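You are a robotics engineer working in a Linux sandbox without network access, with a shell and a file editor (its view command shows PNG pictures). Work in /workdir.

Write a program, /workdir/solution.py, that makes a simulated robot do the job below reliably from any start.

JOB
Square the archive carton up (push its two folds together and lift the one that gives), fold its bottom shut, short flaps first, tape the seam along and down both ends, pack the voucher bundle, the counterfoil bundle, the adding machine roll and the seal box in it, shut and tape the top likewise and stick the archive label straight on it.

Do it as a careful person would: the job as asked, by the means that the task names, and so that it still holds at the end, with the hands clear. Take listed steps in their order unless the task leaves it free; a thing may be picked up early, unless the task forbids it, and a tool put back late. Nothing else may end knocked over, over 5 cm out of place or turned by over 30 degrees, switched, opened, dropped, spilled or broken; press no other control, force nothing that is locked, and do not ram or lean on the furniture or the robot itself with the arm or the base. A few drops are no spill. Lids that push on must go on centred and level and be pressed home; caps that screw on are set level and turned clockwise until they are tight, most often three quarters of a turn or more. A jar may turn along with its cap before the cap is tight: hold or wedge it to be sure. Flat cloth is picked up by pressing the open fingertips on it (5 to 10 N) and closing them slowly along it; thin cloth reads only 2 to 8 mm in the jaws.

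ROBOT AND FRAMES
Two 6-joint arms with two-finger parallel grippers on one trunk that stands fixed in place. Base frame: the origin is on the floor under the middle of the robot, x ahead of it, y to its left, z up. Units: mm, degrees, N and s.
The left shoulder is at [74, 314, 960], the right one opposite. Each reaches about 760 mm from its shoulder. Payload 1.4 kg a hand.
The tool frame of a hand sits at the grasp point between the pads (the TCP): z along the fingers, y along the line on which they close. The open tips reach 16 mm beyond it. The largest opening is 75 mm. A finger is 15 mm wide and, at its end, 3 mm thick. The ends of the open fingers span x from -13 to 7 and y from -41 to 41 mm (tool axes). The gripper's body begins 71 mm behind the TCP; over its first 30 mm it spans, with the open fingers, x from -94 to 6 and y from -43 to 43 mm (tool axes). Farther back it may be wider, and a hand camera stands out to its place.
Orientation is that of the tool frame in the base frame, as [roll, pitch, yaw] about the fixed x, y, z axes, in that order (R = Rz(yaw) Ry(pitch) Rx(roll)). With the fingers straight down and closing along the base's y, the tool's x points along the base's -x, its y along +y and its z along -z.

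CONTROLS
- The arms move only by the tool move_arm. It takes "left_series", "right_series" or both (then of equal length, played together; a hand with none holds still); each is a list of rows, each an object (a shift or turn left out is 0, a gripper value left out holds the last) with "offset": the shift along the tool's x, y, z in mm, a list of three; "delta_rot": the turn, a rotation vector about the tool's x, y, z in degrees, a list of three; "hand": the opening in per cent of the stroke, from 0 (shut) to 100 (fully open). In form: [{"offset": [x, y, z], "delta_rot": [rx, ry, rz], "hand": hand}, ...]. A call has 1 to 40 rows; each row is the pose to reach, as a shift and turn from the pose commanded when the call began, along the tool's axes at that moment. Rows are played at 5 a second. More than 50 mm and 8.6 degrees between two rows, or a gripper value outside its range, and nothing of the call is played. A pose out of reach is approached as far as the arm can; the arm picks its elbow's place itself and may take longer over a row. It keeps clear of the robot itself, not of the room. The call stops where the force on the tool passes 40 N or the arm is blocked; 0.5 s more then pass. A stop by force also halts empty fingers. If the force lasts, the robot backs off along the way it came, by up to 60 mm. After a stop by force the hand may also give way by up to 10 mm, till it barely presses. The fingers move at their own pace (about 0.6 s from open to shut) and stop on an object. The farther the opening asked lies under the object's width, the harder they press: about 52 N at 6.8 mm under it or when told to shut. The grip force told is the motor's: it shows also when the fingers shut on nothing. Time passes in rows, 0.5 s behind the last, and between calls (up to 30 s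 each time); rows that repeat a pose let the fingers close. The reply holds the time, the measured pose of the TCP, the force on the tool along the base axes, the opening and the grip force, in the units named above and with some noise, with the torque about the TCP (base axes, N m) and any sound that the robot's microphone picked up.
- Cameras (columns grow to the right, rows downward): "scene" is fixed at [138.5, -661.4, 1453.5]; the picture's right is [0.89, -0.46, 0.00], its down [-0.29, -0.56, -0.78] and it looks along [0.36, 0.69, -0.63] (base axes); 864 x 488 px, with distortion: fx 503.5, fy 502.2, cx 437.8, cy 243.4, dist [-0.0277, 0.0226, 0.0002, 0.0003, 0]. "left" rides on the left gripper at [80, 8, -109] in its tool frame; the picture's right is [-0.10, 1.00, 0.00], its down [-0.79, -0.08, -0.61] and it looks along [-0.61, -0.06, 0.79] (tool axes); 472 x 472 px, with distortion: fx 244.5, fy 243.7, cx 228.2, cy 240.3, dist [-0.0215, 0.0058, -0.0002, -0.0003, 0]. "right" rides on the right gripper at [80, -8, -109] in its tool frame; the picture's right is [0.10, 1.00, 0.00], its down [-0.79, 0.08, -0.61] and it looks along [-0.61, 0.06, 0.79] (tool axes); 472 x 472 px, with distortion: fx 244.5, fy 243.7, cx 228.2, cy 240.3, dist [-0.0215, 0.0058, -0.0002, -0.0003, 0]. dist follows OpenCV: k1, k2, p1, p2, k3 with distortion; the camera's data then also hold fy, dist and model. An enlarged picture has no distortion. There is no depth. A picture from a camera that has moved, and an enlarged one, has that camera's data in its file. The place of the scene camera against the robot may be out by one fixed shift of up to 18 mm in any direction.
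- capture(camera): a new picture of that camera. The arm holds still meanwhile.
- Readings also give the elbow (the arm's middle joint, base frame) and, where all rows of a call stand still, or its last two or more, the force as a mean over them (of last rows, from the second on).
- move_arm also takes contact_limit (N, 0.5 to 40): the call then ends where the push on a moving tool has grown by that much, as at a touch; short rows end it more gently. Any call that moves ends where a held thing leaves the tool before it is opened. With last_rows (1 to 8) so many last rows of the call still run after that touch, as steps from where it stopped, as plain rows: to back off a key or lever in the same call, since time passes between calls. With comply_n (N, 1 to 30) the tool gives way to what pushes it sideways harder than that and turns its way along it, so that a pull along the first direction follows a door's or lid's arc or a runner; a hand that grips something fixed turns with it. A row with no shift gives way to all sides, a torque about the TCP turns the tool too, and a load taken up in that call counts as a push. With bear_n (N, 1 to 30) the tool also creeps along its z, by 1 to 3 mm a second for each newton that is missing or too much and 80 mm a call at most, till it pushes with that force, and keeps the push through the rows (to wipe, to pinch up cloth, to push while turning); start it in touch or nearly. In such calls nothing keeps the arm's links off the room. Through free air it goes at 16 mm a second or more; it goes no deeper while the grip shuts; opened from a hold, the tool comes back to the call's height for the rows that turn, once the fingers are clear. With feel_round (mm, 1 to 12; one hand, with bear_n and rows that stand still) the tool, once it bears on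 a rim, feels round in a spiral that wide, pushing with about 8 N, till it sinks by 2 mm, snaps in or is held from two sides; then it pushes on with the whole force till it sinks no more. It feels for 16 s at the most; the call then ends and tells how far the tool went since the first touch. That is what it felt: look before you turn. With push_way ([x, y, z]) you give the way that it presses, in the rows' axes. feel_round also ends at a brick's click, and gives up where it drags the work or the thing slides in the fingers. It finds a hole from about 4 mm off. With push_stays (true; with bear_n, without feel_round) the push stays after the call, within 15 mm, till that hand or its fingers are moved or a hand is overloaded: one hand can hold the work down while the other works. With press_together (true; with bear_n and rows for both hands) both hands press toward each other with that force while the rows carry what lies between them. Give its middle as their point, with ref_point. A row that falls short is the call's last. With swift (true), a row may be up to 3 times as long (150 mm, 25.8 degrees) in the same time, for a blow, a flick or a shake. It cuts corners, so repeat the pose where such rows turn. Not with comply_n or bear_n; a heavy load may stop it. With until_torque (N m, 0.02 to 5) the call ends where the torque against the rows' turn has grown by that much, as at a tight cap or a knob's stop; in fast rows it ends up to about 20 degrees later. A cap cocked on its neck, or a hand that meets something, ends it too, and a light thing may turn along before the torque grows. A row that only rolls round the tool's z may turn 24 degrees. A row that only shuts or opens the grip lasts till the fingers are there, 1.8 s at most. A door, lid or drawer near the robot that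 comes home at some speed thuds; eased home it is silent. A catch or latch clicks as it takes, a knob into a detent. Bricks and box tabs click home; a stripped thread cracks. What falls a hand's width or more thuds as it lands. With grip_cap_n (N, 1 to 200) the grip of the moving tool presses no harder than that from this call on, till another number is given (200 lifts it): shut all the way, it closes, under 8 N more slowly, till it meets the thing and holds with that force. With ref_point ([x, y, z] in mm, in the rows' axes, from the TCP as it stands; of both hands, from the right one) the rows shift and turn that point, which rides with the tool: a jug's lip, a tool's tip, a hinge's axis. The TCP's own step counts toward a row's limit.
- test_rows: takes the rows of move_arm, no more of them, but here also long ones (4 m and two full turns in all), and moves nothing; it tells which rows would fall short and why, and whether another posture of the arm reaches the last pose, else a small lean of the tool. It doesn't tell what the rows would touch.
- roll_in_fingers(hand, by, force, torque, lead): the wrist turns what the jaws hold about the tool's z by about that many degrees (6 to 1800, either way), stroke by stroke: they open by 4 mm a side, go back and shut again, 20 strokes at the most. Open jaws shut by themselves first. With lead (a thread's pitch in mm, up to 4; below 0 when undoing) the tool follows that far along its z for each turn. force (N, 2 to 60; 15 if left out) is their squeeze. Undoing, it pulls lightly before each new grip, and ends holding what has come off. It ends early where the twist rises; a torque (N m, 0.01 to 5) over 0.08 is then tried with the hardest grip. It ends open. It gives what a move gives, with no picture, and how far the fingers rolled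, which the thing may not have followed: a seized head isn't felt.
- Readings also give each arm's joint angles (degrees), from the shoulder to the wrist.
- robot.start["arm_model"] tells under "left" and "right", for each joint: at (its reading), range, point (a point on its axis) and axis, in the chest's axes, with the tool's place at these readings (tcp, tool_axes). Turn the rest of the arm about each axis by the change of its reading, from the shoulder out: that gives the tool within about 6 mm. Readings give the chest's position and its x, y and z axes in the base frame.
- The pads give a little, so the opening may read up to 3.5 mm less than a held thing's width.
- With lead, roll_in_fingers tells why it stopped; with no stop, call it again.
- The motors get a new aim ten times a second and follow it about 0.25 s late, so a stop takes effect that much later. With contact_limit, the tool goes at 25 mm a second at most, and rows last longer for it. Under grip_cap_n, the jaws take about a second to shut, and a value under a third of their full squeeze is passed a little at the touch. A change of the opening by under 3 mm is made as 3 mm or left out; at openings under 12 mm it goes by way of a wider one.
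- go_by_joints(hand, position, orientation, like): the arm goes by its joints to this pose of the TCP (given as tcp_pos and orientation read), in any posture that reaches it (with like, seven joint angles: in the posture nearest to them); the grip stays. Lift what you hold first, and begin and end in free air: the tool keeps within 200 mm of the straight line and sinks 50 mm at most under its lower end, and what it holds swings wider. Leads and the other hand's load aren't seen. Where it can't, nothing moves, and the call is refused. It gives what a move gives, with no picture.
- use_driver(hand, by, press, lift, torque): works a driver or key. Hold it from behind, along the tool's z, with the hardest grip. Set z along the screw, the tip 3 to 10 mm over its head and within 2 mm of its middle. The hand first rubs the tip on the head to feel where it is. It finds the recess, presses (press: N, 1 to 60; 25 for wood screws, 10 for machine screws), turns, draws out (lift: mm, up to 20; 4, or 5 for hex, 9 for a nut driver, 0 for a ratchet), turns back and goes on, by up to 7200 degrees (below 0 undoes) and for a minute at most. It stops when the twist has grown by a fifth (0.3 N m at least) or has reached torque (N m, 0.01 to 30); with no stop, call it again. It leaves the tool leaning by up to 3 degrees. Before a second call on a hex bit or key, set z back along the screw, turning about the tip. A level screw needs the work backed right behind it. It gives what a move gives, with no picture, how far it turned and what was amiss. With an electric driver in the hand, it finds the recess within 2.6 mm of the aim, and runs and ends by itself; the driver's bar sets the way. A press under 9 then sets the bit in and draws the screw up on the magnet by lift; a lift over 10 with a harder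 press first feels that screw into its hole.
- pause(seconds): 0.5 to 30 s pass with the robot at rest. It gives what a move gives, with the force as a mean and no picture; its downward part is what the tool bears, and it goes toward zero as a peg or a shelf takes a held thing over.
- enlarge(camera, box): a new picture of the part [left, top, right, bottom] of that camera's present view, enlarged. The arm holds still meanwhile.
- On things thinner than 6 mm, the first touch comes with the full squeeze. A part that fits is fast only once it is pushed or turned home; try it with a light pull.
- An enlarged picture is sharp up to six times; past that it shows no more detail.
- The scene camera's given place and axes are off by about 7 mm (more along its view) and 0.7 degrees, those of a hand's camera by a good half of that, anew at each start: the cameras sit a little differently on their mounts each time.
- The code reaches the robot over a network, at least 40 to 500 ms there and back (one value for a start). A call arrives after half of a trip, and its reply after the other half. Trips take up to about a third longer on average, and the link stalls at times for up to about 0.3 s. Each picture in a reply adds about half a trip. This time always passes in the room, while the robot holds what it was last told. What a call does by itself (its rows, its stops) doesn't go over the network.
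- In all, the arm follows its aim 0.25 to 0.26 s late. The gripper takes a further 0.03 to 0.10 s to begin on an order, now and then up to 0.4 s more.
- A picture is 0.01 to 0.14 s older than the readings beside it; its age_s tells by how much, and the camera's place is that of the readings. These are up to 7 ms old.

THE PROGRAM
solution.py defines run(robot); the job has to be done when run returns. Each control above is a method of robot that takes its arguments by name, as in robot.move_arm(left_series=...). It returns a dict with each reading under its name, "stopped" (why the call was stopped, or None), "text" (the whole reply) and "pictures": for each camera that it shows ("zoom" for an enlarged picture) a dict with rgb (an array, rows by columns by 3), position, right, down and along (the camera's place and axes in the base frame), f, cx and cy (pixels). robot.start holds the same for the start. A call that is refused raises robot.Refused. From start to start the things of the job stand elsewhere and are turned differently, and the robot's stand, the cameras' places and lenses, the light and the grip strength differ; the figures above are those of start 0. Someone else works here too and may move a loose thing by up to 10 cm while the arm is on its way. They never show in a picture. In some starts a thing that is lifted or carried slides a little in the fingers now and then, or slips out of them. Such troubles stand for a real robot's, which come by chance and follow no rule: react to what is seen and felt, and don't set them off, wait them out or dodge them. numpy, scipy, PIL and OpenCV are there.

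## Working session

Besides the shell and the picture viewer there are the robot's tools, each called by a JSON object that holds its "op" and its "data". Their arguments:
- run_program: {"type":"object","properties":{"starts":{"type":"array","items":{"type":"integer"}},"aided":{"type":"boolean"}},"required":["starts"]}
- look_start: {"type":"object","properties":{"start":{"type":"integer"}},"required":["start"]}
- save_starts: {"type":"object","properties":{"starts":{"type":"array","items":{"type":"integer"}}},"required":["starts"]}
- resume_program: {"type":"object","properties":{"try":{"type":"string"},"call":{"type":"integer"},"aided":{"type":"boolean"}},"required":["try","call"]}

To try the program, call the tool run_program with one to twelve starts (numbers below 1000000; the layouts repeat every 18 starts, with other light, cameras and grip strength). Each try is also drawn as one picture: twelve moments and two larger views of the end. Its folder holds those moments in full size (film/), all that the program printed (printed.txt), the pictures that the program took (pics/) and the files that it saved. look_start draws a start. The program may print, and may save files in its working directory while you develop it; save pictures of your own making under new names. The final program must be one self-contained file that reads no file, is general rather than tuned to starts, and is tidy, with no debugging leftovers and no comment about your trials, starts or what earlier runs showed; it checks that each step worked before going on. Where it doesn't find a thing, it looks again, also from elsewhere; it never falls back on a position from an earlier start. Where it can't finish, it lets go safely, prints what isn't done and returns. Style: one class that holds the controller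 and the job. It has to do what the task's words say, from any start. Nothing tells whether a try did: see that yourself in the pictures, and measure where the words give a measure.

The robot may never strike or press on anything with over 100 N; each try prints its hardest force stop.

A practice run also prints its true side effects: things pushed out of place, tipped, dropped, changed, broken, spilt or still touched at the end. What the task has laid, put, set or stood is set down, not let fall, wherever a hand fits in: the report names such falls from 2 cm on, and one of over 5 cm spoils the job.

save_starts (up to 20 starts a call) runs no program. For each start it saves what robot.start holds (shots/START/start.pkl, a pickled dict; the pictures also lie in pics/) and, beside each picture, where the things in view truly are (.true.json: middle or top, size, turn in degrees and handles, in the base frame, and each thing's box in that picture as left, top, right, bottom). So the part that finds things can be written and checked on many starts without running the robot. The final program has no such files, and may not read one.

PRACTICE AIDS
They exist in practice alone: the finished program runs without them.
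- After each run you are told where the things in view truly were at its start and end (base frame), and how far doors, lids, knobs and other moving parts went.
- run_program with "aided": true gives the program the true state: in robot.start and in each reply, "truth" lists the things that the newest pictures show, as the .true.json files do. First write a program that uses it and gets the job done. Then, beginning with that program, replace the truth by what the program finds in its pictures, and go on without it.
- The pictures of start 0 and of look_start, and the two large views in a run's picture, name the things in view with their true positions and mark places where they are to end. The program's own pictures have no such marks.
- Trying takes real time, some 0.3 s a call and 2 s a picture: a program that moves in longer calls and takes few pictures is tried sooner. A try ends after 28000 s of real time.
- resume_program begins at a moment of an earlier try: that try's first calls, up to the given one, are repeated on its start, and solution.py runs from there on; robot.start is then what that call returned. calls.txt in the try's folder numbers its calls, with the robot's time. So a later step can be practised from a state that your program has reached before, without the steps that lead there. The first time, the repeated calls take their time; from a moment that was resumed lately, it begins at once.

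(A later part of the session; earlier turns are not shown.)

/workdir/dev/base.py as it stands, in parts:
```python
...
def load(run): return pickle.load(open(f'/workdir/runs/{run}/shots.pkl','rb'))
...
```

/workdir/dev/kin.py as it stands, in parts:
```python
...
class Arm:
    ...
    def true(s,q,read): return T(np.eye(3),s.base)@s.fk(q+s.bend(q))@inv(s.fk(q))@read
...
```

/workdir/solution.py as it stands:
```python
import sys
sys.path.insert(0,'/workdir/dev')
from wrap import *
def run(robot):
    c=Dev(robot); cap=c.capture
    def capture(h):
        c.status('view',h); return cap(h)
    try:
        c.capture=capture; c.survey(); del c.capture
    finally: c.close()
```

```bash
cd /workdir; cat runs/073_start3/log.txt | cut -c1-150; ls runs/073_start3 runs/073_start3/pics | head -50; cat dev/sheet.py; stat -c '%y %n' runs/073_start*/log.txt runs/073_start*/solution.py
```

```text
[3 t=6 w=5] view l p [ 299.4  139.1 1126. ] lag [-0.4  0.6  1.6] 0.4 F [-0.6  0.3 -0.9] op 0.0
[4 t=6 w=6] view r p [ 298.4 -139.4 1127.3] lag [ 0.6 -0.3  0.3] 0.2 F [-0.9 -0.7 -0.8] op 0.0
[6 t=13 w=11] view l p [443.7 420.8 974.6] lag [ 1.9  1.5 -2.3] 0.2 F [ 0.4 -1.6  0.4] op 0.0
[7 t=13 w=12] view r p [ 446.2 -420.3  973.6] lag [-0.5 -2.  -1.3] 0.3 F [-1.2  2.5  0.7] op 0.0
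[9 t=15 w=14] view l p [ 346.5  406.9 1011.9] lag [0.4 0.1 0.1] 0.3 F [0.7 1.8 0.2] op 0.0
[10 t=15 w=14] view r p [ 347.3 -407.6 1011.1] lag [-0.2  0.6  1. ] 0.4 F [ 1.  -1.6 -0.7] op 0.0
[12 t=24 w=21] view l p [ 263.2  250.6 1053.4] lag [ 1.6 -1.2  0.6] 0.4 F [-0.3 -0.9  1.4] op 0.0
[13 t=24 w=22] view r p [ 265.3 -249.  1054.9] lag [-0.4 -0.5 -0.9] 0.6 F [-0.3  1.8 -0.2] op 0.0
[17 t=29 w=28] view l p [504.7 286.5 977.6] lag [-0.   1.  -0.4] 0.3 F [ 0.4  0.1 -0.9] op 0.0
[18 t=29 w=29] view r p [ 506.8 -287.7  979.8] lag [-2.2  0.2 -2.4] 0.1 F [-0.7  0.4  1.6] op 0.0
[20 t=35 w=33] view l p [ 308.6  422.2 1133.7] lag [0.2 0.  3.1] 0.3 F [ 1.2 -1.6 -1.4] op 0.0
[21 t=35 w=34] view r p [ 310.7 -422.3 1134.9] lag [-1.9  0.2  2. ] 0.3 F [ 0.1  1.  -1.3] op 0.0
[25 t=38 w=37] view l p [365.6 293.2 925.9] lag [ 0.7 -0.8  1.1] 0.4 F [-3.2 -1.4 -0.2] op 0.0
[26 t=38 w=38] view r p [ 367.1 -290.9  930.2] lag [-0.8 -1.4 -3.2] 0.4 F [ 1.5 -1.3  0.4] op 0.0
[28 t=42 w=41] view l p [381.3 272.2 911.7] lag [ 1.  -0.3  0.8] 0.4 F [-1.6  0.8 -1.6] op 0.0
[29 t=42 w=42] view r p [ 381.4 -272.   910.1] lag [1.  0.2 2.5] 0.2 F [ 1.7 -0.4  0.8] op 0.0
[30 t=42 w=43] MARK END
runs/073_start3:
calls.txt
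film
film.png
log.txt
pics
printed.txt
shots.pkl
solution.py
state.pkl

runs/073_start3/pics:
000_left.json
000_left.png
000_right.json
000_right.png
000_scene.json
000_scene.png
005_left.json
005_left.png
006_right.json
006_right.png
009_left.json
009_left.png
010_right.json
010_right.png
012_left.json
012_left.png
013_right.json
013_right.png
016_left.json
016_left.png
017_right.json
017_right.png
018_zoom.json
018_zoom.png
019_zoom.json
019_zoom.png
022_left.json
022_left.png
023_right.json
023_right.png
026_left.json
026_left.png
027_right.json
027_right.png
028_zoom.json
028_zoom.png
029_zoom.json
029_zoom.png
import sys,glob,os
from PIL import Image, ImageDraw
def sheet(files,out,cols=4,w=400):
    ims=[Image.open(f).convert('RGB') for f in files]
    ims=[im.resize((w,int(im.height*w/im.width)),Image.LANCZOS) for im in ims]
    rows=[ims[i:i+cols] for i in range(0,len(ims),cols)]
    H=sum(max(i.height for i in r) for r in rows); W=Image.new('RGB',(cols*w,H)); y=0;k=0
    for r in rows:
        for j,im in enumerate(r):
            d=ImageDraw.Draw(im); t=os.path.basename(files[k])[:-4]; d.rectangle([0,0,6*len(t)+4,12],fill='black'); d.text((2,0),t,fill='yellow'); W.paste(im,(j*w,y)); k+=1
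        y+=max(i.height for i in r)
    W.save(out)
if __name__=='__main__':
    cols,w=int(sys.argv[1]),int(sys.argv[2]); sheet(sys.argv[3:],'/workdir/sheet.png',cols,w)
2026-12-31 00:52:20.319048726 +0000 runs/073_start16/log.txt
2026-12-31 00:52:15.567048525 +0000 runs/073_start3/log.txt
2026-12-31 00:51:32.263473312 +0000 runs/073_start16/solution.py
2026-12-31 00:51:32.422392626 +0000 runs/073_start3/solution.py
```

```bash
cd /workdir; python3 dev/sheet.py 6 300 $(ls runs/073_start3/pics/*.png); python3 - <<'E'
import json,glob,numpy as np,pickle
for i in range(18):
    T={}
    for f in glob.glob(f'shots/{i}/pics/*.true.json'):
        d=json.load(open(f)); d=d if isinstance(d,list) else d.get('things',d)
        for t in d: T[t['name']]=t
    s=pickle.load(open(f'shots/{i}/start.pkl','rb'))
    g=lambda n:('%4d %4d %4d'%(*T[n]['centre'][:2],T[n]['yaw']) if n in T else '     --       ')
    print(i,'|',g('archive carton'),'|',g('archive label'),'|',g('red tape gun'),'|',g('goods board'),'|',g('voucher bundle'),'|',np.round(s['pictures']['scene']['position']).astype(int))
E
```

```text
0 |  497   48 -114 |  403 -369  -90 |      --        |      --        |  446  282  -93 | [ 138 -661 1454]
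1 |  472  -55  -85 |  397 -451  -86 |      --        |      --        |  394  182  -87 | [ 198 -775 1413]
2 |  495    0  -84 |  442 -396  -90 |      --        |      --        |  424  219  -88 | [ 245 -611 1586]
3 |  383   58  -88 |  358 -317  -90 |  504 -388  -90 |  445  335  -94 |  343  342  -94 | [ -114 -1476  1338]
4 |      --        |  463 -250  -90 |      --        |      --        |  443  370  -90 | [ 296 -609 1453]
5 |  445  -49  -86 |  402 -422  -88 |      --        |      --        |  656  263  100 | [ 259 -729 1464]
6 |  480   90  -90 |  413 -300  -90 |      --        |  495  320  -90 |  393  320  -90 | [ 260  702 1371]
7 |  431    0  -85 |  405 -364  -88 |      --        |      --        |  439  308 -100 | [ 123  595 1588]
8 |  485  -51  -92 |  398 -497  -87 |      --        |      --        |  398  175  -91 | [ -23  450 1608]
9 |  482   27  -82 |  413 -350  -90 |      --        |      --        |  595  279   76 | [ 204 -591 1528]
10 |  453   31  -98 |  394 -400  -90 |  541 -471  -90 |  484  306  -89 |  382  305  -89 | [ 109 -528 1607]
11 |  474   48  -84 |  395 -375  -90 |      --        |  513  277  -82 |  412  263  -82 | [ 300 -700 1442]
12 |  480  -10  -90 |  413 -400  -90 |      --        |      --        |  424  220  -89 | [ 166 -652 1504]
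13 |  393  -46  -77 |  359 -476  -92 |      --        |      --        |  373  224  -99 | [ 107  489 1658]
14 |  392  -55  -88 |  346 -442  -90 |      --        |      --        |  399  183  -90 | [ -188 -1162  1983]
15 |  500   95  -71 |  443 -292  -91 |      --        |      --        |  469  326  -93 | [ 202  665 1594]
16 |  480  -10  -90 |  413 -400  -90 |  559 -472  -90 |  495  266  -99 |  394  282  -99 | [  95   97 1782]
17 |  447  141  -70 |  402 -287  -89 |      --        |      --        |  389  392  -87 | [ 256 -596 1496]
```

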